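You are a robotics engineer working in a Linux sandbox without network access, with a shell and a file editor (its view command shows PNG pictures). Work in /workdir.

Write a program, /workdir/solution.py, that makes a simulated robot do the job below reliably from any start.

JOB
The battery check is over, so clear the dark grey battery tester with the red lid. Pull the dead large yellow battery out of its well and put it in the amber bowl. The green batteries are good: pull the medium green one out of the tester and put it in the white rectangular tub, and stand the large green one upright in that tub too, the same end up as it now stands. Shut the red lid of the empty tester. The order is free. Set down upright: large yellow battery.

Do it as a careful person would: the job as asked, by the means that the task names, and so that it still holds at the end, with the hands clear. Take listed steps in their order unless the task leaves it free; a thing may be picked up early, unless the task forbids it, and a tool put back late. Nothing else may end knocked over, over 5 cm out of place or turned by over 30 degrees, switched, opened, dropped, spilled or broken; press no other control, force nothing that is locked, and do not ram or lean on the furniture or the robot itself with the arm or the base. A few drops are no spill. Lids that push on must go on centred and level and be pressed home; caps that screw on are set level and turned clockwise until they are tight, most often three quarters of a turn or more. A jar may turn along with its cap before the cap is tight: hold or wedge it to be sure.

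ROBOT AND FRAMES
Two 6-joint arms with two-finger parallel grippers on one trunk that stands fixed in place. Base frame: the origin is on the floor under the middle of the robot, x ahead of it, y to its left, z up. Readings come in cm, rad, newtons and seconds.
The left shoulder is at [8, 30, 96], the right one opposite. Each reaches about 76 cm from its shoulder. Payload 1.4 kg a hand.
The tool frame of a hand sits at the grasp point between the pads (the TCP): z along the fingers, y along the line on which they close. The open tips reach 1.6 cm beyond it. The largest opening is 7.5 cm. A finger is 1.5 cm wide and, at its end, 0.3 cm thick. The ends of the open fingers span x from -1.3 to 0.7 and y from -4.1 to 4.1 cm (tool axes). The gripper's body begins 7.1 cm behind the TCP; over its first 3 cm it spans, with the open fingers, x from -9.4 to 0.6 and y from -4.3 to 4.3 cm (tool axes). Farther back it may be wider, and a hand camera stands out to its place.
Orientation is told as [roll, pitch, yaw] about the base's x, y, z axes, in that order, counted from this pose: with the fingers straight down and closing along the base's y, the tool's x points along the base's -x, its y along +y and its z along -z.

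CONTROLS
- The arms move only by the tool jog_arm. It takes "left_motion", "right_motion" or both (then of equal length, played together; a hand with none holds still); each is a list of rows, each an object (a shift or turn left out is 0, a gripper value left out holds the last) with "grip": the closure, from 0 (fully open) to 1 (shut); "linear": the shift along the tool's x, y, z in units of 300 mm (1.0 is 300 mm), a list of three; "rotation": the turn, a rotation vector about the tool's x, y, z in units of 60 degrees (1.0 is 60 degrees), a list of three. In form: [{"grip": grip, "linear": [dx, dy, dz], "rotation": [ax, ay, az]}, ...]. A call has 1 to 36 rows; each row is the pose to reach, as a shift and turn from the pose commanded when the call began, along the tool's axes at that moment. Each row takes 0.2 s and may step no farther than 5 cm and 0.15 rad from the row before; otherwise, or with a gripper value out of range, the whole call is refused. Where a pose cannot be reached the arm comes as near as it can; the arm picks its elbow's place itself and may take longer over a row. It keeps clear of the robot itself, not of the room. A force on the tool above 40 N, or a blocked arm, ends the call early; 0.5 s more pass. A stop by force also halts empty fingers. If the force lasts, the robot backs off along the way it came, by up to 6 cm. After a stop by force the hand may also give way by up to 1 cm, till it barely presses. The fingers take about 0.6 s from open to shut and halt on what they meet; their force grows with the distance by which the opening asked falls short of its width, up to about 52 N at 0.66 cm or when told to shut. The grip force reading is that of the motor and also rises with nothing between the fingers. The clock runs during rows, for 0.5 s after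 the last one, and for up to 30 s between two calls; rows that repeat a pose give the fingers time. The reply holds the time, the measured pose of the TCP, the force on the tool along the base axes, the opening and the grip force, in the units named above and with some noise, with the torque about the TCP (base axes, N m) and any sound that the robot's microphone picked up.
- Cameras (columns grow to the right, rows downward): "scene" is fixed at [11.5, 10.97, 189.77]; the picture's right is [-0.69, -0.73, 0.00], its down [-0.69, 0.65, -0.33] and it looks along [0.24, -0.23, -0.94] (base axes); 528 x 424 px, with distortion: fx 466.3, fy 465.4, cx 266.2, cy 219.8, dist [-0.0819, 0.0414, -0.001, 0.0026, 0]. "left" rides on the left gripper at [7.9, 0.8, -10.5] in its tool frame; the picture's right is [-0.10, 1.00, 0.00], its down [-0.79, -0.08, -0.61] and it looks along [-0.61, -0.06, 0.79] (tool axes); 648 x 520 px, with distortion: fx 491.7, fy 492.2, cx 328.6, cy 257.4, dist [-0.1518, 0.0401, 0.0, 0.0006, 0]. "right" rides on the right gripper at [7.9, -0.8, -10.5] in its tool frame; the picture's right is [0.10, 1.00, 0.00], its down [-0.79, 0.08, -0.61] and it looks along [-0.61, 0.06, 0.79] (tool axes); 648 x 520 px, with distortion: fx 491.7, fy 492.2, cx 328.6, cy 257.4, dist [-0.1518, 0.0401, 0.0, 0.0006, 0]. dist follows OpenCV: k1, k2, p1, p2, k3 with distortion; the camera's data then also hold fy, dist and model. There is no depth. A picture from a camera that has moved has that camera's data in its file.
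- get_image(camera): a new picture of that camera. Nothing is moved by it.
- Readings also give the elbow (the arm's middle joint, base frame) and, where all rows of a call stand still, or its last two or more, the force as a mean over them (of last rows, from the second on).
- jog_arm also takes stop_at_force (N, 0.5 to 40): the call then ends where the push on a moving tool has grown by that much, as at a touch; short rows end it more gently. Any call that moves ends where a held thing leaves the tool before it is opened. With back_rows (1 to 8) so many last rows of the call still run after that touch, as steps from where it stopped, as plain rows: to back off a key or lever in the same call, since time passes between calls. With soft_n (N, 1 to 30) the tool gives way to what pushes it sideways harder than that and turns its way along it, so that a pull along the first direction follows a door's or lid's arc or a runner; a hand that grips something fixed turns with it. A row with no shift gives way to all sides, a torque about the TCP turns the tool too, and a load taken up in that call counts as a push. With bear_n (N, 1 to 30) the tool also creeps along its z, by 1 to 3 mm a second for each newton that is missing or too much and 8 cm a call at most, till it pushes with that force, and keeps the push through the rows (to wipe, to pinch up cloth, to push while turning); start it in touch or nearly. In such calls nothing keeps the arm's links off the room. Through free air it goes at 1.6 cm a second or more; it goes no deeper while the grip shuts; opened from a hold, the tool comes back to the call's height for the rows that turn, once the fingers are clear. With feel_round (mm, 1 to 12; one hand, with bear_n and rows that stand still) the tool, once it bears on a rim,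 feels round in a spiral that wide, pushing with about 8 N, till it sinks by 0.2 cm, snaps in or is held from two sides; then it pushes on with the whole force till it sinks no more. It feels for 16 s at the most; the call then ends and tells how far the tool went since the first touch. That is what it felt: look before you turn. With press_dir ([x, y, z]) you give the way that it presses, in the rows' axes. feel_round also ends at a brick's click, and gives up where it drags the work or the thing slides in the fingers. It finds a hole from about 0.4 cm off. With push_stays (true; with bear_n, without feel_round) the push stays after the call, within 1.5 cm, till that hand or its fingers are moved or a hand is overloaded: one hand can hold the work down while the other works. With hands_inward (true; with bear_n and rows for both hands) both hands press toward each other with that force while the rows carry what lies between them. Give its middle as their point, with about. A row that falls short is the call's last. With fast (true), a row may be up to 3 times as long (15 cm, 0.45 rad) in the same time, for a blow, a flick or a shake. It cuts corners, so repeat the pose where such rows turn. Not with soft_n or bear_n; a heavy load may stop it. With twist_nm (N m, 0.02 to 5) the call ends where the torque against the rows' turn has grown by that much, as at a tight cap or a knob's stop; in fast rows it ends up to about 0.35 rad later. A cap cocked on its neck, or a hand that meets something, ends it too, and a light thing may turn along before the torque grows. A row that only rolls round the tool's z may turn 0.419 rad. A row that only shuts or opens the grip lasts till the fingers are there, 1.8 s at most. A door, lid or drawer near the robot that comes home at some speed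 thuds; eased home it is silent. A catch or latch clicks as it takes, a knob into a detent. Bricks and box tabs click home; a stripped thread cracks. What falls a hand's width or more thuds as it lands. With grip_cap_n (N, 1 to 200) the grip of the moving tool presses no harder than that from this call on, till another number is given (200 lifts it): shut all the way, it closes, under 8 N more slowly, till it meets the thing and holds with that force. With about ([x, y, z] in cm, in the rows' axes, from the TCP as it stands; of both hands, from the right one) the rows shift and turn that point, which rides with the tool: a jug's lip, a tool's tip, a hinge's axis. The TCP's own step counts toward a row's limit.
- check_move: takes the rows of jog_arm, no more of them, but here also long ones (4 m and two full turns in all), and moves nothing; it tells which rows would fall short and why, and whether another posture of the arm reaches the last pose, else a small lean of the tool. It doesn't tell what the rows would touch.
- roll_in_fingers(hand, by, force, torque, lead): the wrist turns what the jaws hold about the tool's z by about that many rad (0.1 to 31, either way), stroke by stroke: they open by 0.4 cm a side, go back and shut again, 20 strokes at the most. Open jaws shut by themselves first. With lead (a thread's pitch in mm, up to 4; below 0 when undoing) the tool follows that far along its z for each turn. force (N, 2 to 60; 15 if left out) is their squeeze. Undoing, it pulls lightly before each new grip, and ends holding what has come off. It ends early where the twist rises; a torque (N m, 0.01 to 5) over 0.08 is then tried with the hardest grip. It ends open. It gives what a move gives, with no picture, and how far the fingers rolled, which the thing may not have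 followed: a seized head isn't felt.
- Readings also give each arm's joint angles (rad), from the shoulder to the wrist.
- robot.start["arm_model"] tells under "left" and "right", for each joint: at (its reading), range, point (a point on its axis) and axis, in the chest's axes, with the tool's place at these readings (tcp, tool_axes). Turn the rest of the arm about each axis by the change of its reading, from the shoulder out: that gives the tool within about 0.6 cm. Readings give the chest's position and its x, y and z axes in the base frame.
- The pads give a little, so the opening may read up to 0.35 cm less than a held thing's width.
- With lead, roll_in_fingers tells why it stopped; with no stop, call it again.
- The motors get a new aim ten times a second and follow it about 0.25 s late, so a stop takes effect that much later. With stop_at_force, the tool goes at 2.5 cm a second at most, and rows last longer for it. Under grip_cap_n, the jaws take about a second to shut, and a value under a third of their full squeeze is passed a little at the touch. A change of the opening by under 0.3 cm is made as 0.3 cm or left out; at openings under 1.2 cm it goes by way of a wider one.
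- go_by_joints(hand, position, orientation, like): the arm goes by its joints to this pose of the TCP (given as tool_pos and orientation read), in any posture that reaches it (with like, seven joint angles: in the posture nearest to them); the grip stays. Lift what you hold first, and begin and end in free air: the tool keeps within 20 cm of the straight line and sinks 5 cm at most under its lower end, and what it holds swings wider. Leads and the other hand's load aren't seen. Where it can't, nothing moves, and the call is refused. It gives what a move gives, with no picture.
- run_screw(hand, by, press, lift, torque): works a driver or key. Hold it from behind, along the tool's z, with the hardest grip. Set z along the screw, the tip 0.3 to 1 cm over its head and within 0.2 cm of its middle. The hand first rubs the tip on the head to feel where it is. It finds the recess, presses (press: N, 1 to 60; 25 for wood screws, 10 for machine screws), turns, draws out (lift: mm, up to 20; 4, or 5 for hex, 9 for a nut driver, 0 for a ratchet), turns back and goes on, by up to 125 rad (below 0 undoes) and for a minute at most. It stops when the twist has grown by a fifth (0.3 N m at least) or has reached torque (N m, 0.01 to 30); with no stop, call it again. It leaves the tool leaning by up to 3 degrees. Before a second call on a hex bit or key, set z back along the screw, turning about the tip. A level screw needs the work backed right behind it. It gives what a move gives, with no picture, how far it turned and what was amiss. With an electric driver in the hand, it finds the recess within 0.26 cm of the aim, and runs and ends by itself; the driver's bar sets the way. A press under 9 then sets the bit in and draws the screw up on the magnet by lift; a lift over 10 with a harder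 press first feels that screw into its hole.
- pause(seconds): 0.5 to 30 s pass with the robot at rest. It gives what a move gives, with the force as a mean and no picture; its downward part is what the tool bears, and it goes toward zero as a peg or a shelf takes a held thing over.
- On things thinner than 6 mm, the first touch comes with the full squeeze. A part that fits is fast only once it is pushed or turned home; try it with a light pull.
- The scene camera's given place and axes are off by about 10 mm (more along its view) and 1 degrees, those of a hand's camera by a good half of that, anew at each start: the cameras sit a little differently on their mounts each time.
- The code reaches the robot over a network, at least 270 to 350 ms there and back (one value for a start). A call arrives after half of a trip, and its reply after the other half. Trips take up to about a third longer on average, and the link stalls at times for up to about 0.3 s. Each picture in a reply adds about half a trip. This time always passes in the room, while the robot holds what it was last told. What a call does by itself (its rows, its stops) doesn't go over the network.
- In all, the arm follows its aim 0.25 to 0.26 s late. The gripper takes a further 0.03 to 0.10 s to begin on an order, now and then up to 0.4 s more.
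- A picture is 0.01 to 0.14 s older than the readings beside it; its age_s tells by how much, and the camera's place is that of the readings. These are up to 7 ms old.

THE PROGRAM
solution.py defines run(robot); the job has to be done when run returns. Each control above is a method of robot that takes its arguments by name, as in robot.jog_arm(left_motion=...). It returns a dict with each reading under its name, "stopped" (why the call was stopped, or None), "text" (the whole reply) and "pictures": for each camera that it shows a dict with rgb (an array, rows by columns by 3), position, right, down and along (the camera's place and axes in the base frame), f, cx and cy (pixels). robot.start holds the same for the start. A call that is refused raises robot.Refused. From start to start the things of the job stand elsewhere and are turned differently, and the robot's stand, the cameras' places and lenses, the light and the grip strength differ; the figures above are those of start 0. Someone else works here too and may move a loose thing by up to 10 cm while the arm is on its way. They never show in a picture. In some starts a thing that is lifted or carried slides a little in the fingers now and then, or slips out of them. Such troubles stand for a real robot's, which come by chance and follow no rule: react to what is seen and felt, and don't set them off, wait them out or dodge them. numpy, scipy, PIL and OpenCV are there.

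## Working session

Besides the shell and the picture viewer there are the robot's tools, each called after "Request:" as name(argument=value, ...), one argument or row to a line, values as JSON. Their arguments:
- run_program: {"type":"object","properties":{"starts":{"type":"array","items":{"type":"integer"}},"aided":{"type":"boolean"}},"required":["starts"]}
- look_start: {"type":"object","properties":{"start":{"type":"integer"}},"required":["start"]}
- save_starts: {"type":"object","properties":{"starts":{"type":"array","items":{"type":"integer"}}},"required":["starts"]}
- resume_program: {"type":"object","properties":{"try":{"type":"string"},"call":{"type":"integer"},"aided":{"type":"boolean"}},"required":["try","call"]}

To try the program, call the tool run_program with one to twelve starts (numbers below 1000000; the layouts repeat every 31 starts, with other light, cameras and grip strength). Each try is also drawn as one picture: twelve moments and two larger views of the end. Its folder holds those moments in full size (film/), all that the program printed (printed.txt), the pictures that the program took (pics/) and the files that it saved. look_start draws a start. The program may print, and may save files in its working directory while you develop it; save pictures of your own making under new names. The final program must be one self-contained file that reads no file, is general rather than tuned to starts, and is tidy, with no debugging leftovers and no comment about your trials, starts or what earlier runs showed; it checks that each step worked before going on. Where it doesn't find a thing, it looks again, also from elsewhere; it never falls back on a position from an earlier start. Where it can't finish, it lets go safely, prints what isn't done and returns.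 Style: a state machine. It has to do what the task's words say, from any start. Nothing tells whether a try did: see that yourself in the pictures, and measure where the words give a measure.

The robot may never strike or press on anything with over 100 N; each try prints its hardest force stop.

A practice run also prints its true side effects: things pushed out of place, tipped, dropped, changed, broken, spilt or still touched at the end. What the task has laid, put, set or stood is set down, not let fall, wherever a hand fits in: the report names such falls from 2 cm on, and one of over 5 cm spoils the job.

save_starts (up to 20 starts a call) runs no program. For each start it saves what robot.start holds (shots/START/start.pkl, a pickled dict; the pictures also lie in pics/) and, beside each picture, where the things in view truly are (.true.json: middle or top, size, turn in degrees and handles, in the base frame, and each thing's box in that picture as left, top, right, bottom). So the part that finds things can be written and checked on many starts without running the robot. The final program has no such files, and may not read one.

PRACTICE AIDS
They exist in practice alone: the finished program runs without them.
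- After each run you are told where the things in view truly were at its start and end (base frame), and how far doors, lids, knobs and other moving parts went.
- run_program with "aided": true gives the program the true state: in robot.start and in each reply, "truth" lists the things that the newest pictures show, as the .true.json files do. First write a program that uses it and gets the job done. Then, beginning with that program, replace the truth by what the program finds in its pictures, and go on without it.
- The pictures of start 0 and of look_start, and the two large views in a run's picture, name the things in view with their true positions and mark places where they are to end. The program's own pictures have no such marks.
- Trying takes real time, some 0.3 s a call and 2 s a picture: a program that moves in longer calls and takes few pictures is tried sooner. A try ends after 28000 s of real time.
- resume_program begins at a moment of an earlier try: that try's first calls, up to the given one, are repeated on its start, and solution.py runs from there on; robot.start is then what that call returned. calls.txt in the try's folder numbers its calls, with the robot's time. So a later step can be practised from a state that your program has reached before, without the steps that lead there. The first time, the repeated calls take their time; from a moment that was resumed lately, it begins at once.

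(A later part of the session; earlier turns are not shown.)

Request:
run_program(
  starts=[249,250,252,253,255,256,258,262,264,266,268,269],
  aided=true,
)

```text
start 249: the program ran to its end; ended at 305 s after 168 calls; force stops 0; side effects: none; picture: runs/081_start249/film.png
truly, at the start (base frame, cm): large battery middle [67.0, 18.4, 95.6], turned -90.0 degrees; amber bowl middle [66.9, 36.1, 93.6], turned -91.0 degrees; medium battery middle [67.0, 14.2, 96.2], turned -90.0 degrees; battery tub middle [58.6, -10.3, 93.4], turned 84.0 degrees; large battery middle [49.9, 5.0, 94.4], turned -103.0 degrees; battery tester lid middle [70.4, 15.0, 101.3], turned to 100.0 degrees (shut 0.0, open 100.0); battery tester middle [66.2, 15.0, 95.0], turned -90.0 degrees; led candle middle [75.6, -12.7, 99.3], turned 60.0 degrees; led candle middle [74.1, 52.4, 99.4], turned 10.0 degrees; bunch of bananas middle [77.8, -37.6, 107.7], turned -90.0 degrees; banana stand middle [80.2, -35.8, 106.5], turned -90.0 degrees
truly, at the end (base frame, cm): large battery middle [67.5, 35.2, 95.0], turned -74.0 degrees; amber bowl middle [66.9, 36.1, 93.6], turned -91.0 degrees; medium battery middle [56.0, -12.5, 94.3], turned -115.0 degrees; battery tub middle [58.6, -10.3, 93.4], turned 84.0 degrees; large battery middle [59.7, -4.8, 94.8], turned -108.0 degrees; battery tester lid middle [67.4, 15.2, 99.2], turned to -0.0 degrees (shut 0.0, open 100.0); headlamp switch middle [61.7, -54.0, 98.2], slid to -0.0 (shut 0.0, open 0.2); headlamp head middle [61.0, -53.9, 95.0], turned to 0.0 degrees (shut 0.0, open 60.0); tail cap middle [60.5, -70.7, 107.2], turned -160.0 degrees; short flashlight switch middle [59.9, -68.9, 95.8], slid to -0.0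 (shut 0.0, open 0.2); headlamp middle [65.4, -54.4, 95.8], turned -96.0 degrees
truly, parts that move: battery tester lid turns from 0 (shut) to 100 (open) degrees: 100 at the start, -0 to 100 on the way, -0 at the end; headlamp head turns from 0 (shut) to 60 (open) degrees: 0 at the start, 0 to 0 on the way, 0 at the end; two-way radio power knob turns from 0 (shut) to 240 (open) degrees: 0 at the start, 0 to 0 on the way, 0 at the end; tap lever turns from 0 (shut) to 35 (open) degrees: 0 at the start, 0 to 0 on the way, 0 at the end; soap pump head slides from 0 (shut) to 14 (open) mm: -0 at the start, -0 to -0 on the way, -0 at the end; two-way radio weather key slides from 0 (shut) to 2 (open) mm: -0 at the start, -0 to -0 on the way, -0 at the end; two-way radio one key slides from 0 (shut) to 1 (open) mm: -0 at the start, -0 to -0 on the way, -0 at the end; two-way radio four key slides from 0 (shut) to 1 (open) mm: -0 at the start, -0 to -0 on the way, -0 at the end
The job is done.

start 250: the program ran to its end; ended at 302 s after 171 calls; force stops 0; side effects: none; picture: runs/081_start250/film.png
truly, at the start (base frame, cm): large battery middle [67.0, 18.4, 95.6], turned -90.0 degrees; amber bowl middle [57.0, 40.9, 93.6], turned -159.0 degrees; medium battery middle [67.0, 14.2, 96.2], turned -90.0 degrees; battery tub middle [58.0, -15.6, 93.4], turned -20.0 degrees; large battery middle [54.0, 14.0, 94.4], turned 87.0 degrees; battery tester lid middle [70.4, 15.0, 101.3], turned to 100.0 degrees (shut 0.0, open 100.0); battery tester middle [66.2, 15.0, 95.0], turned -90.0 degrees; headlamp head middle [61.0, -53.9, 95.0], turned to 0.0 degrees (shut 0.0, open 60.0); headlamp middle [65.4, -54.4, 95.8], turned -96.0 degrees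; led candle middle [75.6, -12.7, 99.3], turned 60.0 degrees; headlamp band middle [69.0, -60.7, 93.1], its own corners [[63.3, -58.0, 91.5], [64.1, -50.4, 91.5], [64.1, -50.4, 94.7], [63.3, -58.0, 94.7]], 18% lying open; led candle middle [74.1, 52.4, 99.4], turned 10.0 degrees; bunch of bananas middle [77.8, -37.6, 107.7], turned -90.0 degrees; led candle middle [74.4, -53.5, 100.6], turned 110.0 degrees; banana stand middle [80.2, -35.8, 106.5], turned -90.0 degrees
truly, at the end (base frame, cm): large battery middle [58.6, 39.6, 95.0], turned -69.0 degrees; amber bowl middle [57.0, 40.9, 93.6], turned -160.0 degrees; medium battery middle [52.9, -13.1, 94.3], turned -116.0 degrees; battery tub middle [58.0, -15.6, 93.4], turned -20.0 degrees; large battery middle [61.9, -15.5, 94.8], turned 81.0 degrees; battery tester lid middle [67.2, 15.0, 99.2], turned to -0.0 degrees (shut 0.0, open 100.0); headlamp switch middle [61.7, -54.0, 98.2], slid to -0.0 (shut 0.0, open 0.2); headlamp head middle [61.0, -53.9, 95.0], turned to 0.0 degrees (shut 0.0, open 60.0)
truly, parts that move: battery tester lid turns from 0 (shut) to 100 (open) degrees: 100 at the start, -0 to 100 on the way, -0 at the end; headlamp head turns from 0 (shut) to 60 (open) degrees: 0 at the start, 0 to 0 on the way, 0 at the end; two-way radio talk key slides from 0 (shut) to 2 (open) mm: -0 at the start, -0 to -0 on the way, -0 at the end; two-way radio power knob turns from 0 (shut) to 240 (open) degrees: 0 at the start, 0 to 0 on the way, 0 at the end; tap lever turns from 0 (shut) to 35 (open) degrees: 0 at the start, 0 to 0 on the way, 0 at the end; headlamp switch slides from 0 (shut) to 2 (open) mm: -0 at the start, -0 to -0 on the way, -0 at the end; two-way radio seven key slides from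 0 (shut) to 1 (open) mm: -0 at the start, -0 to -0 on the way, -0 at the end; two-way radio four key slides from 0 (shut) to 1 (open) mm: -0 at the start, -0 to -0 on the way, -0 at the end
The job is done.

start 252: the program ran to its end; ended at 472 s after 253 calls; force stops 0; side effects: none; picture: runs/081_start252/film.png
truly, at the start (base frame, cm): large battery middle [67.0, 18.4, 95.6], turned -90.0 degrees; amber bowl middle [65.9, 33.1, 93.6], turned -92.0 degrees; medium battery middle [67.0, 14.2, 96.2], turned -90.0 degrees; battery tub middle [60.2, -13.8, 93.4], turned 73.0 degrees; large battery middle [55.6, 10.9, 94.4], turned 31.0 degrees; battery tester lid middle [70.4, 15.0, 101.3], turned to 100.0 degrees (shut 0.0, open 100.0); battery tester middle [66.2, 15.0, 95.0], turned -90.0 degrees; led candle middle [75.6, -12.7, 99.3], turned 60.0 degrees; led candle middle [74.1, 52.4, 99.4], turned 10.0 degrees; bunch of bananas middle [77.8, -37.6, 107.7], turned -90.0 degrees; banana stand middle [80.2, -35.8, 106.5], turned -90.0 degrees
truly, at the end (base frame, cm): large battery middle [67.3, 33.2, 95.0], turned -76.0 degrees; amber bowl middle [65.9, 33.1, 93.6], turned -92.0 degrees; medium battery middle [59.8, -15.1, 94.3], turned -117.0 degrees; battery tub middle [60.2, -13.8, 93.4], turned 73.0 degrees; large battery middle [61.7, -9.3, 94.8], turned 12.0 degrees; battery tester lid middle [67.4, 15.2, 99.2], turned to -0.0 degrees (shut 0.0, open 100.0); headlamp switch middle [61.7, -54.0, 98.2], slid to -0.0 (shut 0.0, open 0.2); headlamp head middle [61.0, -53.9, 95.0], turned to 0.0 degrees (shut 0.0, open 60.0); tail cap middle [60.5, -70.7, 107.2], turned -160.0 degrees; short flashlight switch middle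 [59.9, -68.9, 95.8], slid to -0.0 (shut 0.0, open 0.2); headlamp middle [65.4, -54.4, 95.8], turned -96.0 degrees; short flashlight middle [60.5, -70.7, 98.8], turned -160.0 degrees
truly, parts that move: battery tester lid turns from 0 (shut) to 100 (open) degrees: 100 at the start, -0 to 100 on the way, -0 at the end; two-way radio weather key slides from 0 (shut) to 2 (open) mm: -0 at the start, -0 to -0 on the way, -0 at the end; two-way radio talk key slides from 0 (shut) to 2 (open) mm: -0 at the start, -0 to -0 on the way, -0 at the end; two-way radio power knob turns from 0 (shut) to 240 (open) degrees: 0 at the start, 0 to 0 on the way, 0 at the end; two-way radio one key slides from 0 (shut) to 1 (open) mm: -0 at the start, -0 to -0 on the way, -0 at the end; two-way radio four key slides from 0 (shut) to 1 (open) mm: -0 at the start, -0 to -0 on the way, -0 at the end; two-way radio seven key slides from 0 (shut) to 1 (open) mm: -0 at the start, -0 to -0 on the way, -0 at the end; tap lever turns from 0 (shut) to 35 (open) degrees: 0 at the start, 0 to 0 on the way, 0 at the end
reach: the medium green battery has moved
lift: the medium green battery has slid in the fingers
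The job is done.

start 253: the program ran to its end; ended at 283 s after 154 calls; force stops 0; side effects: none; picture: runs/081_start253/film.png
truly, at the start (base frame, cm): large battery middle [67.0, 8.4, 95.6], turned -90.0 degrees; amber bowl middle [54.7, 30.0, 93.6], turned 12.0 degrees; medium battery middle [67.0, 4.2, 96.2], turned -90.0 degrees; battery tub middle [57.2, -17.0, 93.4], turned 136.0 degrees; large battery middle [50.0, 3.9, 94.4], turned -118.0 degrees; battery tester lid middle [70.4, 5.0, 101.3], turned to 100.0 degrees (shut 0.0, open 100.0); led candle middle [75.6, -22.7, 99.3], turned 60.0 degrees; headlamp head middle [61.0, -63.9, 95.0], turned to 0.0 degrees (shut 0.0, open 60.0); battery tester middle [66.2, 5.0, 95.0], turned -90.0 degrees; headlamp middle [65.4, -64.4, 95.8], turned -96.0 degrees
truly, at the end (base frame, cm): large battery middle [56.5, 28.4, 95.0], turned -81.0 degrees; amber bowl middle [54.7, 30.0, 93.6], turned 12.0 degrees; medium battery middle [54.2, -13.5, 94.3], turned -128.0 degrees; battery tub middle [57.2, -17.0, 93.4], turned 136.0 degrees; large battery middle [60.4, -18.1, 94.8], turned -143.0 degrees; battery tester lid middle [67.3, 5.3, 99.2], turned to -0.0 degrees (shut 0.0, open 100.0); headlamp switch middle [61.7, -64.0, 98.2], slid to -0.0 (shut 0.0, open 0.2); headlamp head middle [61.0, -63.9, 95.0], turned to 0.0 degrees (shut 0.0, open 60.0)
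truly, parts that move: battery tester lid turns from 0 (shut) to 100 (open) degrees: 100 at the start, -0 to 100 on the way, -0 at the end; headlamp head turns from 0 (shut) to 60 (open) degrees: 0 at the start, 0 to 0 on the way, 0 at the end; two-way radio talk key slides from 0 (shut) to 2 (open) mm: -0 at the start, -0 to -0 on the way, -0 at the end; two-way radio power knob turns from 0 (shut) to 240 (open) degrees: 0 at the start, 0 to 0 on the way, 0 at the end; two-way radio weather key slides from 0 (shut) to 2 (open) mm: -0 at the start, -0 to -0 on the way, -0 at the end; two-way radio one key slides from 0 (shut) to 1 (open) mm: -0 at the start, -0 to -0 on the way, -0 at the end; two-way radio four key slides from 0 (shut) to 1 (open) mm: -0 at the start, -0 to -0 on the way, -0 at the end; two-way radio seven key slides from 0 (shut) to 1 (open) mm: -0 at the start, -0 to -0 on the way, -0 at the end
The job is done.

start 255: the program ran to its end; ended at 359 s after 196 calls; force stops 0; side effects: none; picture: runs/081_start255/film.png
truly, at the start (base frame, cm): large battery middle [57.0, -1.6, 95.6], turned -90.0 degrees; amber bowl middle [46.0, 17.2, 93.6], turned 164.0 degrees; medium battery middle [57.0, -5.8, 96.2], turned -90.0 degrees; battery tub middle [48.2, -32.5, 93.4], turned 180.0 degrees; large battery middle [37.7, -15.0, 94.4], turned -17.0 degrees; battery tester lid middle [60.4, -5.0, 101.3], turned to 100.0 degrees (shut 0.0, open 100.0); led candle middle [64.1, 32.4, 99.4], turned 10.0 degrees; headlamp head middle [51.0, -73.9, 95.0], turned to 0.0 degrees (shut 0.0, open 60.0); headlamp switch middle [51.7, -74.0, 98.2], slid to -0.0 (shut 0.0, open 0.2); bunch of bananas middle [67.6, 51.3, 108.7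], turned -90.0 degrees; led candle middle [65.6, -32.7, 99.3], turned 60.0 degrees; battery tester middle [56.2, -5.0, 95.0], turned -90.0 degrees; headlamp middle [55.4, -74.4, 95.8], turned -96.0 degrees
truly, at the end (base frame, cm): large battery middle [45.3, 16.2, 95.0], turned -29.0 degrees; amber bowl middle [46.0, 17.2, 93.6], turned 164.0 degrees; medium battery middle [43.9, -32.9, 93.0], turned 87.0 degrees; battery tub middle [48.2, -32.5, 93.4], turned 180.0 degrees; large battery middle [52.2, -32.1, 94.8], turned -45.0 degrees; battery tester lid middle [57.4, -5.0, 99.2], turned to -0.0 degrees (shut 0.0, open 100.0); headlamp switch middle [51.7, -74.0, 98.2], slid to -0.0 (shut 0.0, open 0.2); led candle middle [64.1, 32.4, 99.4], turned 10.0 degrees; headlamp head middle [51.0, -73.9, 95.0], turned to 0.0 degrees (shut 0.0, open 60.0); led candle middle [65.6, -32.7, 99.3], turned 60.0 degrees; bunch of bananas middle [67.6, 51.3, 108.7], turned -90.0 degrees
truly, parts that move: battery tester lid turns from 0 (shut) to 100 (open) degrees: 100 at the start, -0 to 100 on the way, -0 at the end; headlamp head turns from 0 (shut) to 60 (open) degrees: 0 at the start, 0 to 0 on the way, 0 at the end; headlamp switch slides from 0 (shut) to 2 (open) mm: -0 at the start, -0 to -0 on the way, -0 at the end; two-way radio talk key slides from 0 (shut) to 2 (open) mm: -0 at the start, -0 to -0 on the way, -0 at the end; two-way radio power knob turns from 0 (shut) to 240 (open) degrees: 0 at the start, 0 to 0 on the way, 0 at the end; two-way radio five key slides from 0 (shut) to 1 (open) mm: -0 at the start, -0 to -0 on the way, -0 at the end; two-way radio eight key slides from 0 (shut) to 1 (open) mm: -0 at the start, -0 to -0 on the way, -0 at the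 end; two-way radio three key slides from 0 (shut) to 1 (open) mm: -0 at the start, -0 to -0 on the way, -0 at the end
lift: the medium green battery has slid in the fingers
carry: the right arm stopped: stopped in row 11 (right hand): the held thing left the tool; the commanded pose is now the measured one
The job is done.

start 256: the program ran to its end; ended at 279 s after 154 calls; force stops 0; side effects: none; picture: runs/081_start256/film.png
truly, at the start (base frame, cm): large battery middle [67.0, 18.4, 95.6], turned -90.0 degrees; amber bowl middle [67.7, 34.8, 93.6], turned 109.0 degrees; medium battery middle [67.0, 14.2, 96.2], turned -90.0 degrees; battery tub middle [59.5, -5.4, 93.4], turned 92.0 degrees; large battery middle [48.2, 14.8, 94.4], turned 111.0 degrees; battery tester lid middle [70.4, 15.0, 101.3], turned to 100.0 degrees (shut 0.0, open 100.0); battery tester middle [66.2, 15.0, 95.0], turned -90.0 degrees; headlamp head middle [61.0, -53.9, 95.0], turned to 0.0 degrees (shut 0.0, open 60.0); headlamp switch middle [61.7, -54.0, 98.2], slid to -0.0 (shut 0.0, open 0.2); headlamp middle [65.4, -54.4, 95.8], turned -96.0 degrees; led candle middle [75.6, -12.7, 99.3], turned 60.0 degrees; headlamp band middle [69.0, -60.7, 93.1], its own corners [[63.3, -58.0, 91.5], [64.1, -50.4, 91.5], [64.1, -50.4, 94.7], [63.3, -58.0, 94.7]], 18% lying open; led candle middle [74.1, 52.4, 99.4], turned 10.0 degrees; bunch of bananas middle [77.8, -37.6, 107.7], turned -90.0 degrees; banana stand middle [80.2, -35.8, 106.5], turned -90.0 degrees; led candle middle [74.4, -53.5, 100.6], turned 110.0 degrees
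truly, at the end (base frame, cm): large battery middle [67.2, 36.2, 95.0], turned -73.0 degrees; amber bowl middle [67.7, 34.8, 93.6], turned 109.0 degrees; medium battery middle [60.4, -0.7, 94.3], turned -105.0 degrees; battery tub middle [59.5, -5.4, 93.4], turned 92.0 degrees; large battery middle [60.7, -8.3, 94.8], turned 86.0 degrees; battery tester lid middle [67.4, 15.4, 99.2], turned to -0.0 degrees (shut 0.0, open 100.0); headlamp switch middle [61.7, -54.0, 98.2], slid to -0.0 (shut 0.0, open 0.2); headlamp head middle [61.0, -53.9, 95.0], turned to 0.0 degrees (shut 0.0, open 60.0); tail cap middle [60.5, -70.7, 107.2], turned -160.0 degrees; short flashlight switch middle [59.9, -68.9, 95.8], slid to -0.0 (shut 0.0, open 0.2); headlamp middle [65.4, -54.4, 95.8], turned -96.0 degrees
truly, parts that move: battery tester lid turns from 0 (shut) to 100 (open) degrees: 100 at the start, -0 to 100 on the way, -0 at the end; headlamp head turns from 0 (shut) to 60 (open) degrees: 0 at the start, 0 to 0 on the way, 0 at the end; headlamp switch slides from 0 (shut) to 2 (open) mm: -0 at the start, -0 to -0 on the way, -0 at the end; two-way radio talk key slides from 0 (shut) to 2 (open) mm: -0 at the start, -0 to -0 on the way, -0 at the end; tap lever turns from 0 (shut) to 35 (open) degrees: 0 at the start, 0 to 0 on the way, 0 at the end; soap pump head slides from 0 (shut) to 14 (open) mm: -0 at the start, -0 to -0 on the way, -0 at the end; two-way radio weather key slides from 0 (shut) to 2 (open) mm: -0 at the start, -0 to -0 on the way, -0 at the end; two-way radio one key slides from 0 (shut) to 1 (open) mm: -0 at the start, -0 to -0 on the way, -0 at the end
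The job is done.

start 258: the program ran to its end; ended at 289 s after 159 calls; force stops 0; side effects: none; picture: runs/081_start258/film.png
truly, at the start (base frame, cm): large battery middle [67.0, 18.4, 95.6], turned -90.0 degrees; amber bowl middle [55.7, 39.6, 93.6], turned -109.0 degrees; medium battery middle [67.0, 14.2, 96.2], turned -90.0 degrees; battery tub middle [57.5, -5.2, 93.4], turned -85.0 degrees; large battery middle [54.4, 18.2, 94.4], turned 56.0 degrees; battery tester lid middle [70.4, 15.0, 101.3], turned to 100.0 degrees (shut 0.0, open 100.0); headlamp middle [65.4, -54.4, 95.8], turned -96.0 degrees; battery tester middle [66.2, 15.0, 95.0], turned -90.0 degrees; led candle middle [75.6, -12.7, 99.3], turned 60.0 degrees; headlamp band middle [69.0, -60.7, 93.1], its own corners [[63.3, -58.0, 91.5], [64.1, -50.4, 91.5], [64.1, -50.4, 94.7], [63.3, -58.0, 94.7]], 18% lying open; bunch of bananas middle [77.8, -37.6, 107.7], turned -90.0 degrees; led candle middle [74.4, -53.5, 100.6], turned 110.0 degrees; banana stand middle [80.2, -35.8, 106.5], turned -90.0 degrees
truly, at the end (base frame, cm): large battery middle [56.6, 39.1, 95.0], turned -68.0 degrees; amber bowl middle [55.7, 39.6, 93.6], turned -109.0 degrees; medium battery middle [58.8, -8.6, 94.3], turned -100.0 degrees; battery tub middle [57.5, -5.2, 93.4], turned -85.0 degrees; large battery middle [58.3, -0.9, 94.8], turned 37.0 degrees; battery tester lid middle [67.5, 15.1, 99.2], turned to -0.0 degrees (shut 0.0, open 100.0); headlamp switch middle [61.7, -54.0, 98.2], slid to -0.0 (shut 0.0, open 0.2); headlamp head middle [61.0, -53.9, 95.0], turned to 0.0 degrees (shut 0.0, open 60.0)
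truly, parts that move: battery tester lid turns from 0 (shut) to 100 (open) degrees: 100 at the start, -0 to 100 on the way, -0 at the end; headlamp switch slides from 0 (shut) to 2 (open) mm: -0 at the start, -0 to -0 on the way, -0 at the end; headlamp head turns from 0 (shut) to 60 (open) degrees: 0 at the start, 0 to 0 on the way, 0 at the end; tap lever turns from 0 (shut) to 35 (open) degrees: 0 at the start, 0 to 0 on the way, 0 at the end; two-way radio weather key slides from 0 (shut) to 2 (open) mm: -0 at the start, -0 to -0 on the way, -0 at the end; two-way radio one key slides from 0 (shut) to 1 (open) mm: -0 at the start, -0 to -0 on the way, -0 at the end; two-way radio four key slides from 0 (shut) to 1 (open) mm: -0 at the start, -0 to -0 on the way, -0 at the end; two-way radio seven key slides from 0 (shut) to 1 (open) mm: -0 at the start, -0 to -0 on the way, -0 at the end
The job is done.

start 262: the program ran to its end; ended at 276 s after 154 calls; force stops 0; side effects: none; picture: runs/081_start262/film.png
truly, at the start (base frame, cm): large battery middle [67.0, -1.6, 95.6], turned -90.0 degrees; amber bowl middle [55.4, 21.3, 93.6], turned 19.0 degrees; medium battery middle [67.0, -5.8, 96.2], turned -90.0 degrees; battery tub middle [52.0, -26.8, 93.4], turned -91.0 degrees; large battery middle [47.6, -8.9, 94.4], turned -1.0 degrees; battery tester lid middle [70.4, -5.0, 101.3], turned to 100.0 degrees (shut 0.0, open 100.0); battery tester middle [66.2, -5.0, 95.0], turned -90.0 degrees
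truly, at the end (base frame, cm): large battery middle [54.3, 20.4, 95.0], turned -71.0 degrees; amber bowl middle [55.4, 21.3, 93.6], turned 19.0 degrees; medium battery middle [52.3, -29.8, 94.3], turned -103.0 degrees; battery tub middle [52.0, -26.8, 93.4], turned -91.0 degrees; large battery middle [53.5, -21.5, 94.8], turned -17.0 degrees; battery tester lid middle [67.1, -5.4, 99.2], turned to -0.0 degrees (shut 0.0, open 100.0)
truly, parts that move: battery tester lid turns from 0 (shut) to 100 (open) degrees: 100 at the start, -0 to 100 on the way, -0 at the end; tap lever turns from 0 (shut) to 35 (open) degrees: 0 at the start, 0 to 0 on the way, 0 at the end
The job is done.

start 264: the program ran to its end; ended at 259 s after 149 calls; force stops 0; side effects: none; picture: runs/081_start264/film.png
truly, at the start (base frame, cm): large battery middle [52.0, 13.4, 95.6], turned -90.0 degrees; amber bowl middle [49.4, 32.0, 93.6], turned -177.0 degrees; medium battery middle [52.0, 9.2, 96.2], turned -90.0 degrees; battery tub middle [38.6, -20.2, 93.4], turned 111.0 degrees; large battery middle [43.2, 9.0, 94.4], turned -85.0 degrees; battery tester lid middle [55.4, 10.0, 101.3], turned to 100.0 degrees (shut 0.0, open 100.0); battery tester middle [51.2, 10.0, 95.0], turned -90.0 degrees; headlamp middle [50.4, -59.4, 95.8], turned -96.0 degrees; led candle middle [59.1, 47.4, 99.4], turned 10.0 degrees; headlamp band middle [54.0, -65.7, 93.1], its own corners [[48.3, -63.0, 91.5], [49.1, -55.4, 91.5], [49.1, -55.4, 94.7], [48.3, -63.0, 94.7]], 18% lying open; led candle middle [59.4, -58.5, 100.6], turned 110.0 degrees; bunch of bananas middle [62.8, -42.6, 107.7], turned -90.0 degrees; banana stand middle [65.2, -40.8, 106.5],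 turned -90.0 degrees
truly, at the end (base frame, cm): large battery middle [50.0, 30.8, 95.0], turned -78.0 degrees; amber bowl middle [49.4, 32.0, 93.6], turned -177.0 degrees; medium battery middle [37.8, -17.8, 94.3], turned -131.0 degrees; battery tub middle [38.7, -20.2, 93.4], turned 111.0 degrees; large battery middle [41.9, -23.0, 94.8], turned -123.0 degrees; battery tester lid middle [52.4, 10.2, 99.2], turned to -0.0 degrees (shut 0.0, open 100.0); headlamp switch middle [46.7, -59.0, 98.2], slid to -0.0 (shut 0.0, open 0.2); headlamp head middle [46.0, -58.9, 95.0], turned to 0.0 degrees (shut 0.0, open 60.0); headlamp middle [50.4, -59.4, 95.8], turned -96.0 degrees; led candle middle [59.1, 47.4, 99.4], turned 10.0 degrees; led candle middle [59.4, -58.5, 100.6], turned 110.0 degrees; bunch of bananas middle [62.8, -42.6, 107.7], turned -90.0 degrees; headlamp band middle [54.0, -65.7, 93.1], its own corners [[48.3, -63.0, 91.5], [49.1, -55.4, 91.5], [49.1, -55.4, 94.7], [48.3, -63.0, 94.7]], 18% lying open; short flashlight middle [45.5, -75.7, 98.8], turned -160.0 degrees; banana stand middle [65.2, -40.8, 106.5], turned -90.0 degrees; battery tester middle [50.8, 10.1, 95.0], turned -89.0 degrees
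truly, parts that move: battery tester lid turns from 0 (shut) to 100 (open) degrees: 100 at the start, -0 to 100 on the way, -0 at the end; two-way radio weather key slides from 0 (shut) to 2 (open) mm: -0 at the start, -0 to -0 on the way, -0 at the end; two-way radio talk key slides from 0 (shut) to 2 (open) mm: -0 at the start, -0 to -0 on the way, -0 at the end; two-way radio two key slides from 0 (shut) to 1 (open) mm: -0 at the start, -0 to -0 on the way, -0 at the end; two-way radio one key slides from 0 (shut) to 1 (open) mm: -0 at the start, -0 to -0 on the way, -0 at the end; two-way radio five key slides from 0 (shut) to 1 (open) mm: -0 at the start, -0 to -0 on the way, -0 at the end; two-way radio eight key slides from 0 (shut) to 1 (open) mm: -0 at the start, -0 to -0 on the way, -0 at the end; two-way radio six key slides from 0 (shut) to 1 (open) mm: -0 at the start, -0 to -0 on the way, -0 at the end
The job is done.

start 266: the simulator could not run this start; take another

start 268: the program ran to its end; ended at 267 s after 149 calls; force stops 0; side effects: none; picture: runs/081_start268/film.png
truly, at the start (base frame, cm): large battery middle [67.0, 18.4, 95.6], turned -90.0 degrees; amber bowl middle [67.1, 34.3, 93.6], turned 75.0 degrees; medium battery middle [67.0, 14.2, 96.2], turned -90.0 degrees; battery tub middle [56.6, -17.4, 93.4], turned 67.0 degrees; large battery middle [58.5, 7.2, 94.4], turned 5.0 degrees; battery tester lid middle [70.4, 15.0, 101.3], turned to 100.0 degrees (shut 0.0, open 100.0); battery tester middle [66.2, 15.0, 95.0], turned -90.0 degrees; headlamp head middle [61.0, -53.9, 95.0], turned to 0.0 degrees (shut 0.0, open 60.0); headlamp switch middle [61.7, -54.0, 98.2], slid to -0.0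 (shut 0.0, open 0.2); led candle middle [74.1, 52.4, 99.4], turned 10.0 degrees; headlamp middle [65.4, -54.4, 95.8], turned -96.0 degrees
truly, at the end (base frame, cm): large battery middle [67.5, 34.0, 95.0], turned -75.0 degrees; amber bowl middle [67.1, 34.3, 93.6], turned 75.0 degrees; medium battery middle [55.2, -17.4, 94.3], turned -118.0 degrees; battery tub middle [56.6, -17.4, 93.4], turned 67.0 degrees; large battery middle [60.1, -12.6, 94.8], turned -10.0 degrees; battery tester lid middle [67.3, 15.2, 99.2], turned to -0.0 degrees (shut 0.0, open 100.0); headlamp switch middle [61.7, -54.0, 98.2], slid to -0.0 (shut 0.0, open 0.2); headlamp head middle [61.0, -53.9, 95.0], turned to 0.0 degrees (shut 0.0, open 60.0); headlamp middle [65.4, -54.4, 95.8], turned -96.0 degrees; tail cap middle [60.5, -70.7, 107.2], turned -160.0 degrees
truly, parts that move: battery tester lid turns from 0 (shut) to 100 (open) degrees: 100 at the start, -0 to 100 on the way, -0 at the end; headlamp head turns from 0 (shut) to 60 (open) degrees: 0 at the start, 0 to 0 on the way, 0 at the end; headlamp switch slides from 0 (shut) to 2 (open) mm: -0 at the start, -0 to -0 on the way, -0 at the end; two-way radio talk key slides from 0 (shut) to 2 (open) mm: -0 at the start, -0 to -0 on the way, -0 at the end; two-way radio power knob turns from 0 (shut) to 240 (open) degrees: 0 at the start, 0 to 0 on the way, 0 at the end; two-way radio weather key slides from 0 (shut) to 2 (open) mm: -0 at the start, -0 to -0 on the way, -0 at the end; two-way radio one key slides from 0 (shut) to 1 (open) mm: -0 at the start, -0 to -0 on the way, -0 at the end; two-way radio four key slides from 0 (shut) to 1 (open) mm: -0 at the start, -0 to -0 on the way, -0 at the end
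The job is done.

start 269: the program ran to its end; ended at 402 s after 218 calls; force stops 0; side effects: none; picture: runs/081_start269/film.png
truly, at the start (base frame, cm): large battery middle [52.0, 13.4, 95.6], turned -90.0 degrees; amber bowl middle [46.3, 32.0, 93.6], turned -93.0 degrees; medium battery middle [52.0, 9.2, 96.2], turned -90.0 degrees; battery tub middle [39.7, -24.9, 93.4], turned -14.0 degrees; large battery middle [46.1, -6.0, 94.4], turned -60.0 degrees; battery tester lid middle [55.4, 10.0, 101.3], turned to 100.0 degrees (shut 0.0, open 100.0); headlamp switch middle [46.7, -59.0, 98.2], slid to -0.0 (shut 0.0, open 0.2); headlamp head middle [46.0, -58.9, 95.0], turned to 0.0 degrees (shut 0.0, open 60.0); battery tester middle [51.2, 10.0, 95.0], turned -90.0 degrees; headlamp middle [50.4, -59.4, 95.8], turned -96.0 degrees; led candle middle [59.1, 47.4, 99.4], turned 10.0 degrees; short flashlight middle [45.5, -75.7, 98.8], turned -160.0 degrees; headlamp band middle [54.0, -65.7, 93.1], its own corners [[48.3, -63.0, 91.5], [49.1, -55.4, 91.5], [49.1, -55.4, 94.7], [48.3, -63.0, 94.7]], 18% lying open; led candle middle [59.4, -58.5, 100.6], turned 110.0 degrees; bunch of bananas middle [62.8, -42.6, 107.7], turned -90.0 degrees; banana stand middle [65.2, -40.8, 106.5], turned -90.0 degrees
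truly, at the end (base frame, cm): large battery middle [47.2, 30.2, 95.0], turned -98.0 degrees; amber bowl middle [46.3, 32.0, 93.6], turned -93.0 degrees; medium battery middle [36.1, -23.6, 94.3], turned -165.0 degrees; battery tub middle [39.7, -24.9, 93.4], turned -14.0 degrees; large battery middle [44.5, -23.9, 94.8], turned -97.0 degrees; battery tester lid middle [52.2, 10.7, 99.2], turned to -0.0 degrees (shut 0.0, open 100.0); headlamp switch middle [46.7, -59.0, 98.2], slid to -0.0 (shut 0.0, open 0.2); headlamp head middle [46.0, -58.9, 95.0], turned to 0.0 degrees (shut 0.0, open 60.0); headlamp middle [50.4, -59.4, 95.8], turned -96.0 degrees; led candle middle [59.1, 47.4, 99.4], turned 10.0 degrees; bunch of bananas middle [62.8, -42.6, 107.7], turned -90.0 degrees; led candle middle [59.4, -58.5, 100.6], turned 110.0 degrees; short flashlight switch middle [44.9, -73.9, 95.8], slid to -0.0 (shut 0.0, open 0.2); headlamp band middle [54.0, -65.7, 93.1], its own corners [[48.3, -63.0, 91.5], [49.1, -55.4, 91.5], [49.1, -55.4, 94.7], [48.3, -63.0, 94.7]], 18% lying open; banana stand middle [65.2, -40.8, 106.5], turned -90.0 degrees; short flashlight middle [45.5, -75.7, 98.8], turned -160.0 degrees
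truly, parts that move: battery tester lid turns from 0 (shut) to 100 (open) degrees: 100 at the start, -0 to 100 on the way, -0 at the end; headlamp switch slides from 0 (shut) to 2 (open) mm: -0 at the start, -0 to -0 on the way, -0 at the end; headlamp head turns from 0 (shut) to 60 (open) degrees: 0 at the start, 0 to 0 on the way, 0 at the end; two-way radio weather key slides from 0 (shut) to 2 (open) mm: -0 at the start, -0 to -0 on the way, -0 at the end; two-way radio one key slides from 0 (shut) to 1 (open) mm: -0 at the start, -0 to -0 on the way, -0 at the end; two-way radio eight key slides from 0 (shut) to 1 (open) mm: -0 at the start, -0 to -0 on the way, -0 at the end; two-way radio nine key slides from 0 (shut) to 1 (open) mm: -0 at the start, -0 to -0 on the way, -0 at the end; two-way radio seven key slides from 0 (shut) to 1 (open) mm: -0 at the start, -0 to -0 on the way, -0 at the end
reach: the large green battery has moved
carry: the left arm stopped: stopped in row 5 (left hand): the held thing left the tool; the commanded pose is now the measured one
lift: the left arm stopped: stopped in row 7 (left hand): the held thing left the tool; the commanded pose is now the measured one
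The job is done.
```

```bash
cd /workdir && ls runs | tail -12 && cat runs/081_start269/printed.txt | tail -8 && cat dev/sum.sh && grep -c . runs/081_start269/log.txt && grep -n "STATE\|state" runs/081_start269/log.txt | head -5
```

```text
080_start283
081_start249
081_start250
081_start252
081_start253
081_start255
081_start256
081_start258
081_start262
081_start264
081_start268
081_start269
reach: the large green battery has moved
carry: the left arm stopped: stopped in row 5 (left hand): the held thing left the tool; the commanded pose is now the measured one
lift: the left arm stopped: stopped in row 7 (left hand): the held thing left the tool; the commanded pose is now the measured one
The job is done.
#!/bin/sh
# short trace of runs: sum.sh 018
for d in /workdir/runs/$1_start*; do echo "--- $(basename $d) $(grep -c '^\[' $d/log.txt) calls $(grep -o ' t=[0-9]*' $d/log.txt | tail -1) lid $(grep lid_angle $d/log.txt | awk '{printf "%s ",$2}') presses $(sed -n '/== press_lid/,/== check_lid/p' $d/log.txt | grep -c '^\[') clicks $(grep -c click $d/log.txt)"; awk '/^\[/{n=$1} /^!!/{print n, substr($0,12,110)} /^== (examine|hang|search)/{print n,$0}' $d/log.txt | head -${2:-14}; done
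467
```

View /workdir/runs/081_start269/film.png

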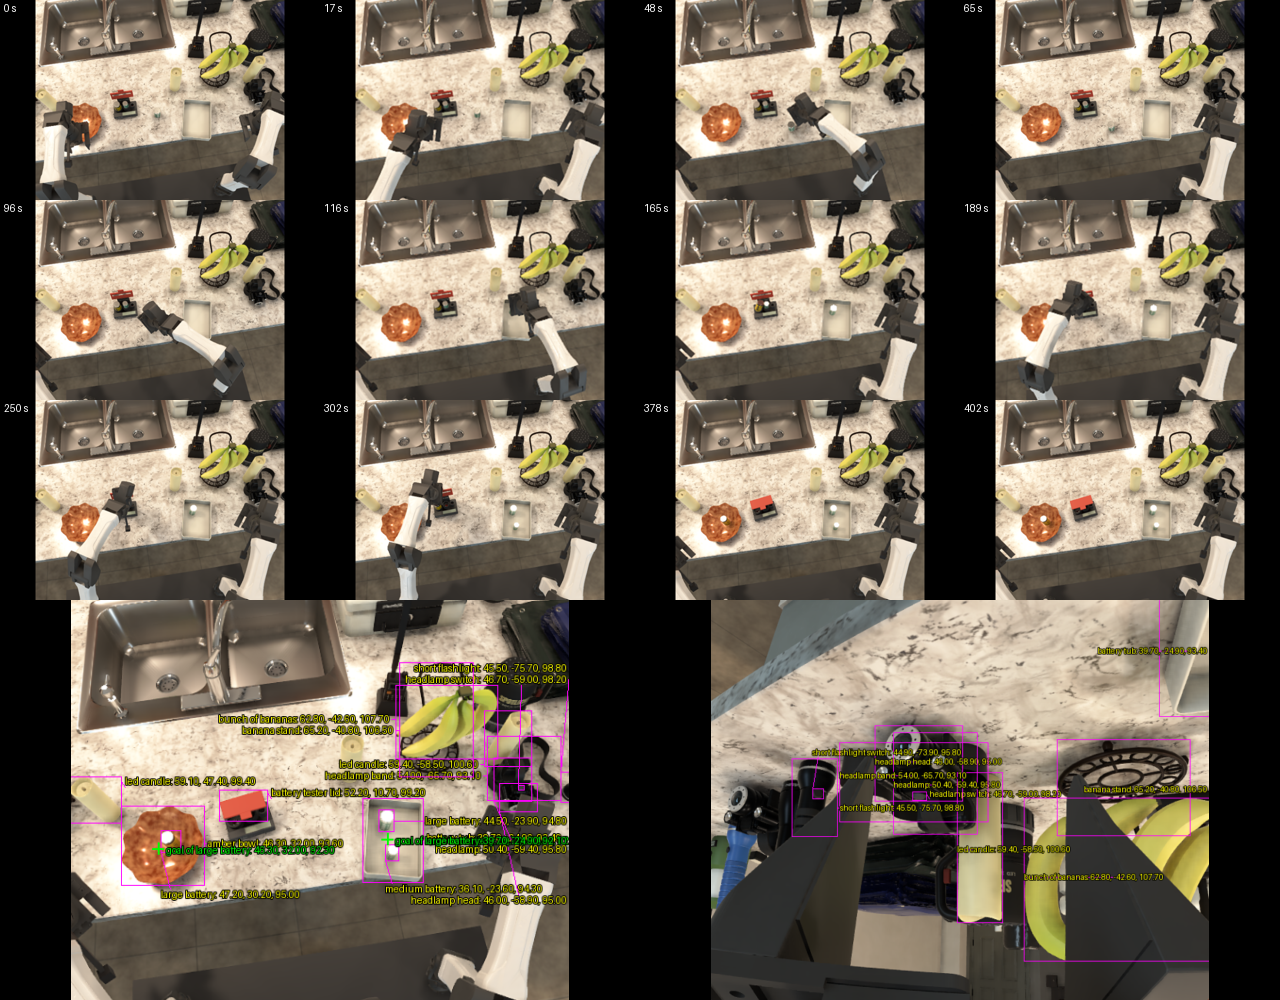

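```bash
cd /workdir && dev/sum.sh 081; grep -n "^==\|^!!" runs/081_start269/log.txt | awk '{printf "%s | ", $0} END{print ""}' | cut -c1-2500; cat dev/spy.py | head -120
```

```text
--- 081_start249 168 calls  t=304 lid 100 0  presses 8 clicks 1
[18] == search large green battery 
--- 081_start250 171 calls  t=301 lid 99 0  presses 11 clicks 1
[18] == search large green battery 
--- 081_start252 253 calls  t=472 lid 100 1  presses 15 clicks 1
[18] == search large green battery 
[138] reach the medium green battery has moved
[143] == search medium green battery 
[180] == search medium green battery 
--- 081_start253 154 calls  t=283 lid 100 1  presses 6 clicks 1
[19] == search large green battery 
--- 081_start255 196 calls  t=359 lid 100 1  presses 7 clicks 1
[16] == search large green battery 
[71] == search medium green battery 
[130] carry the right arm stopped: stopped in row 11 (right hand): the held thing left the tool; the commanded pose 
[135] == search medium green battery 
--- 081_start256 154 calls  t=279 lid 100 0  presses 12 clicks 1
--- 081_start258 159 calls  t=288 lid 100 1  presses 10 clicks 1
--- 081_start262 154 calls  t=276 lid 100 1  presses 6 clicks 1
[18] == search large green battery 
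--- 081_start264 149 calls  t=259 lid 100 0  presses 8 clicks 1
--- 081_start268 149 calls  t=267 lid 100 0  presses 6 clicks 1
--- 081_start269 218 calls  t=402 lid 100 1  presses 13 clicks 1
[26] reach the large green battery has moved
[31] == search large green battery 
[85] carry the left arm stopped: stopped in row 5 (left hand): the held thing left the tool; the commanded pose is 
[90] == search large yellow battery 
[93] == examine large yellow battery 
[107] lift the left arm stopped: stopped in row 7 (left hand): the held thing left the tool; the commanded pose is n
[112] == search large yellow battery 
1:== survey   | 10:== calibrate   | 39:== choose   | 41:== aim large green battery top o5.8 ruNone push None right t 38 tilt 38 yaw 31 slope 0 skew 0 at [44.73 -7.46 94.47] up [0. 0. 1.] | 48:== reach large green battery  | 57:!! SETBACK reach the large green battery has moved | 58:== recover large green battery  | 60:== survey large green battery  | 68:== calibrate   | 69:== choose   | 70:== search large green battery  | 86:== choose large green battery  | 88:== aim large green battery top o5.8 ruNone push None right t 40 tilt 40 yaw 40 slope 0 skew 0 at [38.24 -3.5  93.42] up [0. 0. 1.] | 95:== reach large green battery  | 106:== close large green battery  | 108:== lift large green battery  | 119:== carry large green battery  | 136:== lower large green battery place [ 42.35 -26.6   91.8 ] axis [0. 0. 1.] c0.4 True held [ 0.88 -0.02  1.23] [-0.65  0.02 -0.76] | 142:== release large green battery  | 145:== verify large green battery  | 152:== choose large green battery  | 156:== aim large yellow battery top o4.0 ruNone push None left t 45 tilt 45 yaw -11 slope 0 skew 0 at [51.37 11.8  95.65] up [0. 0. 1.] | 162:== reach large yellow battery  | 175:== close large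 yellow battery  | 177:== lift large yellow battery  | 189:== carry large yellow battery  | 195:!! SETBACK carry the left arm stopped: stopped in row 5 (left hand): the held thing left the tool; the commanded pose is now the measured one | 196:== recover large yellow battery  | 199:== survey large yellow battery  | 206:== calibrate   | 207:== choose   | 208:== search large yellow battery  | 226:== choose large yellow battery  | 227:== examine large yellow battery  | 232:== choose large yellow battery  | 234:== aim large yellow battery neck o4.5 ruNone push None left t 55 tilt 35 yaw -22 slope 20 skew 12 at [50.91 11.21 96.11] up [ 0.17 -0.4   0.9 ] | 241:== reach large yellow battery  | 250:== close large yellow battery  | 252:== lift large yellow battery  | 254:!! SETBACK lift the left arm stopped: stopped in row 7 (left hand): the held thing left the tool; the commanded pose is now the measured one | 255:== recover large yellow battery  | 258:== survey large yellow battery  | 265:== calibrate   | 266:== choose   | 267:== search large yellow battery  | 275:== choose large yellow battery  | 278:== aim medium green battery top o3.3 ruNone push None left t 45 tilt 45 yaw 4 slope 0 skew 0 at [51.25  7.92 95.87] up [0. 0. 1.] | 284:== reach medium green battery  | 299:== close medium green battery  | 30


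# ======== dev harness
import pickle, os, traceback
np.set_printoptions(precision=2, suppress=True, linewidth=200)
_LOG=[]; _N=[0]
def note(*a): print(*a, file=open('log.txt','a'))
class Spy:
    def __init__(s,r): s.r=r; s.start=r.start; s.Refused=r.Refused; s.truth=r.start.get('truth'); s.clock=0; s.seen=set()
    def __getattr__(s,name):
        def call(**kw):
            rep=getattr(s.r,name)(**kw); _LOG.append((name,{k:v for k,v in kw.items() if 'motion' not in k},rep))
            if rep.get('truth'): s.truth=rep['truth']
            if name=='get_image':
                T=[f"{t['name'].split()[0 if t['name'].endswith('y') else -1]}{t['centre']}"+(f"t{t['tilt']}" if t.get('tilt') else '')+(f"a{t['now']}" if 'now' in t else '') for t in rep.get('truth') or [] if 'batter' in t['name'] or 'bowl' in t['name']]
                T=[t for t in T if t not in s.seen]; s.seen|=set(T)
                note(f"[{len(_LOG)}] pic {kw['camera']}",' '.join(sorted(T)))
            else:
                n='left' if 'left_motion' in kw else 'right'; s.clock=rep['clock']
                extra=[l for l in rep['text'].split('\n') if not l.startswith(('left_','right_','chest','clock')) and 'joints allow' not in l and l.strip()]
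                note(f"[{len(_LOG)}] {n[0]} t={rep['clock']:.0f} n={len(kw.get(n+'_motion',[]))} read={np.array(rep[n+'_tool_pos'])} F={np.array(rep[n+'_ft_force'])} w={rep[n+'_width']} gf={rep[n+'_finger_force']}",rep['stopped'] or '',extra or '')
            return rep
        return call
def _overlay(view,items,txt=''):
    im=(255*(view.picture['rgb']/255.)**0.7).astype(np.uint8)
    for model,pose in items:
        for u in trace(view,model,pose)[1]:
            if np.abs(u).max()<3000: cv2.circle(im,tuple((u*16).astype(int)),16,(0,255,255),-1,cv2.LINE_AA,4)
    if isinstance(view,HandView): im=np.ascontiguousarray(im[::-1,::-1])
    cv2.putText(im,txt,(5,im.shape[0]-10),0,0.8,(255,0,255),2)
    _N[0]+=1; cv2.imwrite(f'o{len(_LOG):03d}_{_N[0]:03d}.jpg',im[...,::-1])
_fit=fit; _Q=[0]
def _show(view,model,P,f):
    _overlay(view,[(model,P)],f'{len(_LOG)} f={f:.2f}'); note(f"     fit {P.p} up={P.R[:,2]} f={f:.2f}",f"tool {view.tool.inner(P.p)}" if hasattr(view,'tool') and norm(view.tool.p-P.p)<4 else '')
def fit(sights,*a,**k):
    P,f=_fit(sights,*a,**k)
    if not _Q[0]: _show(*sights[0],P,f)
    return P,f
_sc=sight_cell
def sight_cell(view,cell,*a,**k):
    _Q[0]=1; P,f=_sc(view,cell,*a,**k); _Q[0]=0; _show(view,cell.model,P,f)
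    if hasattr(view,'tool'): _SIGHTS.append(_dumps(dict(n=len(_LOG),camera=view.camera,tool=view.tool,width=view.width,side=view.hand.side,screens=view.screens,cell=cell.name,args=a,pose=P,found=f)))
    return P,f
def _scored(name):
    f=globals()[name]
    def g(view,*a):
        _Q[0]=1; sc,P=f(view,*a); _Q[0]=0; note(f"     {name} {sc:.2f}",P and P.p[:2],P and round(bearing(P.R[:,0])/DEG)); return sc,P
    globals()[name]=g
for _n in ('find_tub','find_bowl','find_tester'): _scored(_n)
def _noted(cls,name,fmt):
    f=getattr(cls,name) if cls else globals()[name]
    def g(*a,**k):
        r=f(*a,**k); note('    ',name,fmt(r,*a)); return r
    setattr(cls,name,g) if cls else globals().__setitem__(name,g)
_noted(None,'lid_angle',lambda r,*a:round(r/DEG)); _noted(None,'end_evidence',lambda r,*a:round(float(r),2))
_noted(Planner,'route',lambda r,*a:[x.p for x in r]); _noted(Scene,'patches',lambda r,*a:[x[:2] for x in r])
_noted(Planner,'plan',lambda r,s,c,h:(c.name,r and (r.hand.side,r.kind,round(float(r.cost),1))))
import io
_SNAP=[]; _SIGHTS=[]
class _P(pickle.Pickler):
    def persistent_id(s,o):
        if isinstance(o,Spy): return 'ROBOT'
        if isinstance(o,type) and globals().get(o.__name__) is o and o.__name__ not in('Rotation',): return o.__name__
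        if isinstance(o,np.ndarray) and o.size>100000 and o.dtype!=np.uint8 and s.lean: return 'BIG'
        if isinstance(o,dict) and 'arm_model' in o and s.lean: return 'BIG'
def _dumps(o,lean=True):
    b=io.BytesIO(); p=_P(b); p.lean=lean; p.dump(o); return b.getvalue()
_OLD=[False]
class _Old(tuple):
    def __new__(c,*a): return tuple.__new__(c,a)
def _loads(b,robot=None):
    u=pickle.Unpickler(io.BytesIO(b)); u.persistent_load=lambda k: robot if k=='ROBOT' else None if k=='BIG' else _Old if k in('Place','Grasp','Spot','Way') and _OLD[0] else globals()[k]
    return u.load()
def _snap(job):
    c=job.scene.counter; job.scene.counter=None; a=job.planner; job.planner=a.tried
    b=_dumps(job); job.scene.counter=c; job.planner=a; return b
def restore(run_dir,call,robot,state=None):
    """the job as it was at the last state boundary at or before that call"""
    n,name,b=[x for x in pickle.load(open(f'/workdir/runs/{run_dir}/snap.pkl','rb')) if x[0]<=call and state in(None,x[1])][-1]
    _OLD[0]=run_dir<'035'; job=_loads(b,robot); S,L=pickle.load(open(f'/workdir/runs/{run_dir}/log.pkl','rb'))
    job.planner=Planner(job.hands,job.scene); job.__dict__.setdefault('missing',[]); job.scene.bowl.rims=Bowl().rims
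    for c in job.cells: c.__dict__.setdefault('times_taken',1); c.core=np.linspace(-UP,UP,5)*(c.length/2-c.radius)
    if _OLD[0]:
        job.grasp=Grasp(0,job.hand,None,'top',5); job.place=None; job.tries.clear(); job.__dict__.setdefault('inspected',[])
        for c in job.cells: c.__dict__.setdefault('sure_of_ends',np.inf if c.pose is not None else 0); c.__dict__.setdefault('set_down',job.scene.home(c).depth(c.pose.p)>0 if c.pose is not None else False)
    for h in job.hands:
        if 'left_tool_pos' in robot.start: h.reply=robot.start
        elif h.reply is None: h.reply=S
        if n!=call or (robot.start.get('stopped') and h is job.hand): h.resync(); h.command=h.read_pose()
    pics=[e[2] for e in L[:n] if e[0]=='get_image' and e[1]['camera']=='scene']
    if pics: job.scene.counter=View(pics[0]['pictures']['scene'])
    return job,name
def _wrap(name):
    f=getattr(Job,name)
    def g(self):
        _SNAP.append((len(_LOG),name,_snap(self)))
        x=''
        if name=='aim':
            A=self.grasp.axes; x=f"{self.grasp.kind} o{self.grasp.opening:.1f} ru{self.grasp.run_up} push {self.grasp.push} {self.hand.side} t {standing_tilt(self.cell.pose.R[:,2]@A)/DEG:.0f} tilt {np.arccos(-A[2,2])/DEG:.0f} yaw {bearing(A[:,2])/DEG:.0f} slope {np.arcsin(A[2,1])/DEG:.0f} skew {np.arcsin(abs(self.cell.pose.R[:,2]@A[:,1]))/DEG:.0f} at {self.cell.pose.p} up {self.cell.pose.R[:,2]}"
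        if name=='lower': x=f"place {self.place.spot.point} axis {self.place.way.axis} c{self.place.cost:.1f} {self.place.spot.is_home} held {self.held.p} {self.held.R[:,2]}"
        note(f"== {name}",self.cell.name if self.cell else '',x)
        try: return f(self)
        except Setback as e: note('!! SETBACK',name,e); raise
        except Exception as e: note('!! CRASH',name,traceback.format_exc()); raise
    g.__name__=name; setattr(Job,name,g)
import inspect,re
_src=open('/workdir/src/70_job.py').read().split('# ---- states',1)[1]
for _n in re.findall(r'    def (\w+)\(self\):',_src):
    if _n!='let_go': _wrap(_n)
_run=run
def run(robot):
    try: _run(Spy(robot))
    finally: _save(robot)
def _save(robot):
    pickle.dump((robot.start,_LOG),open('log.pkl','wb')); pickle.dump(_SNAP,open('snap.pkl','wb')); pickle.dump(_SIGHTS,open('sights.pkl','wb'))
```

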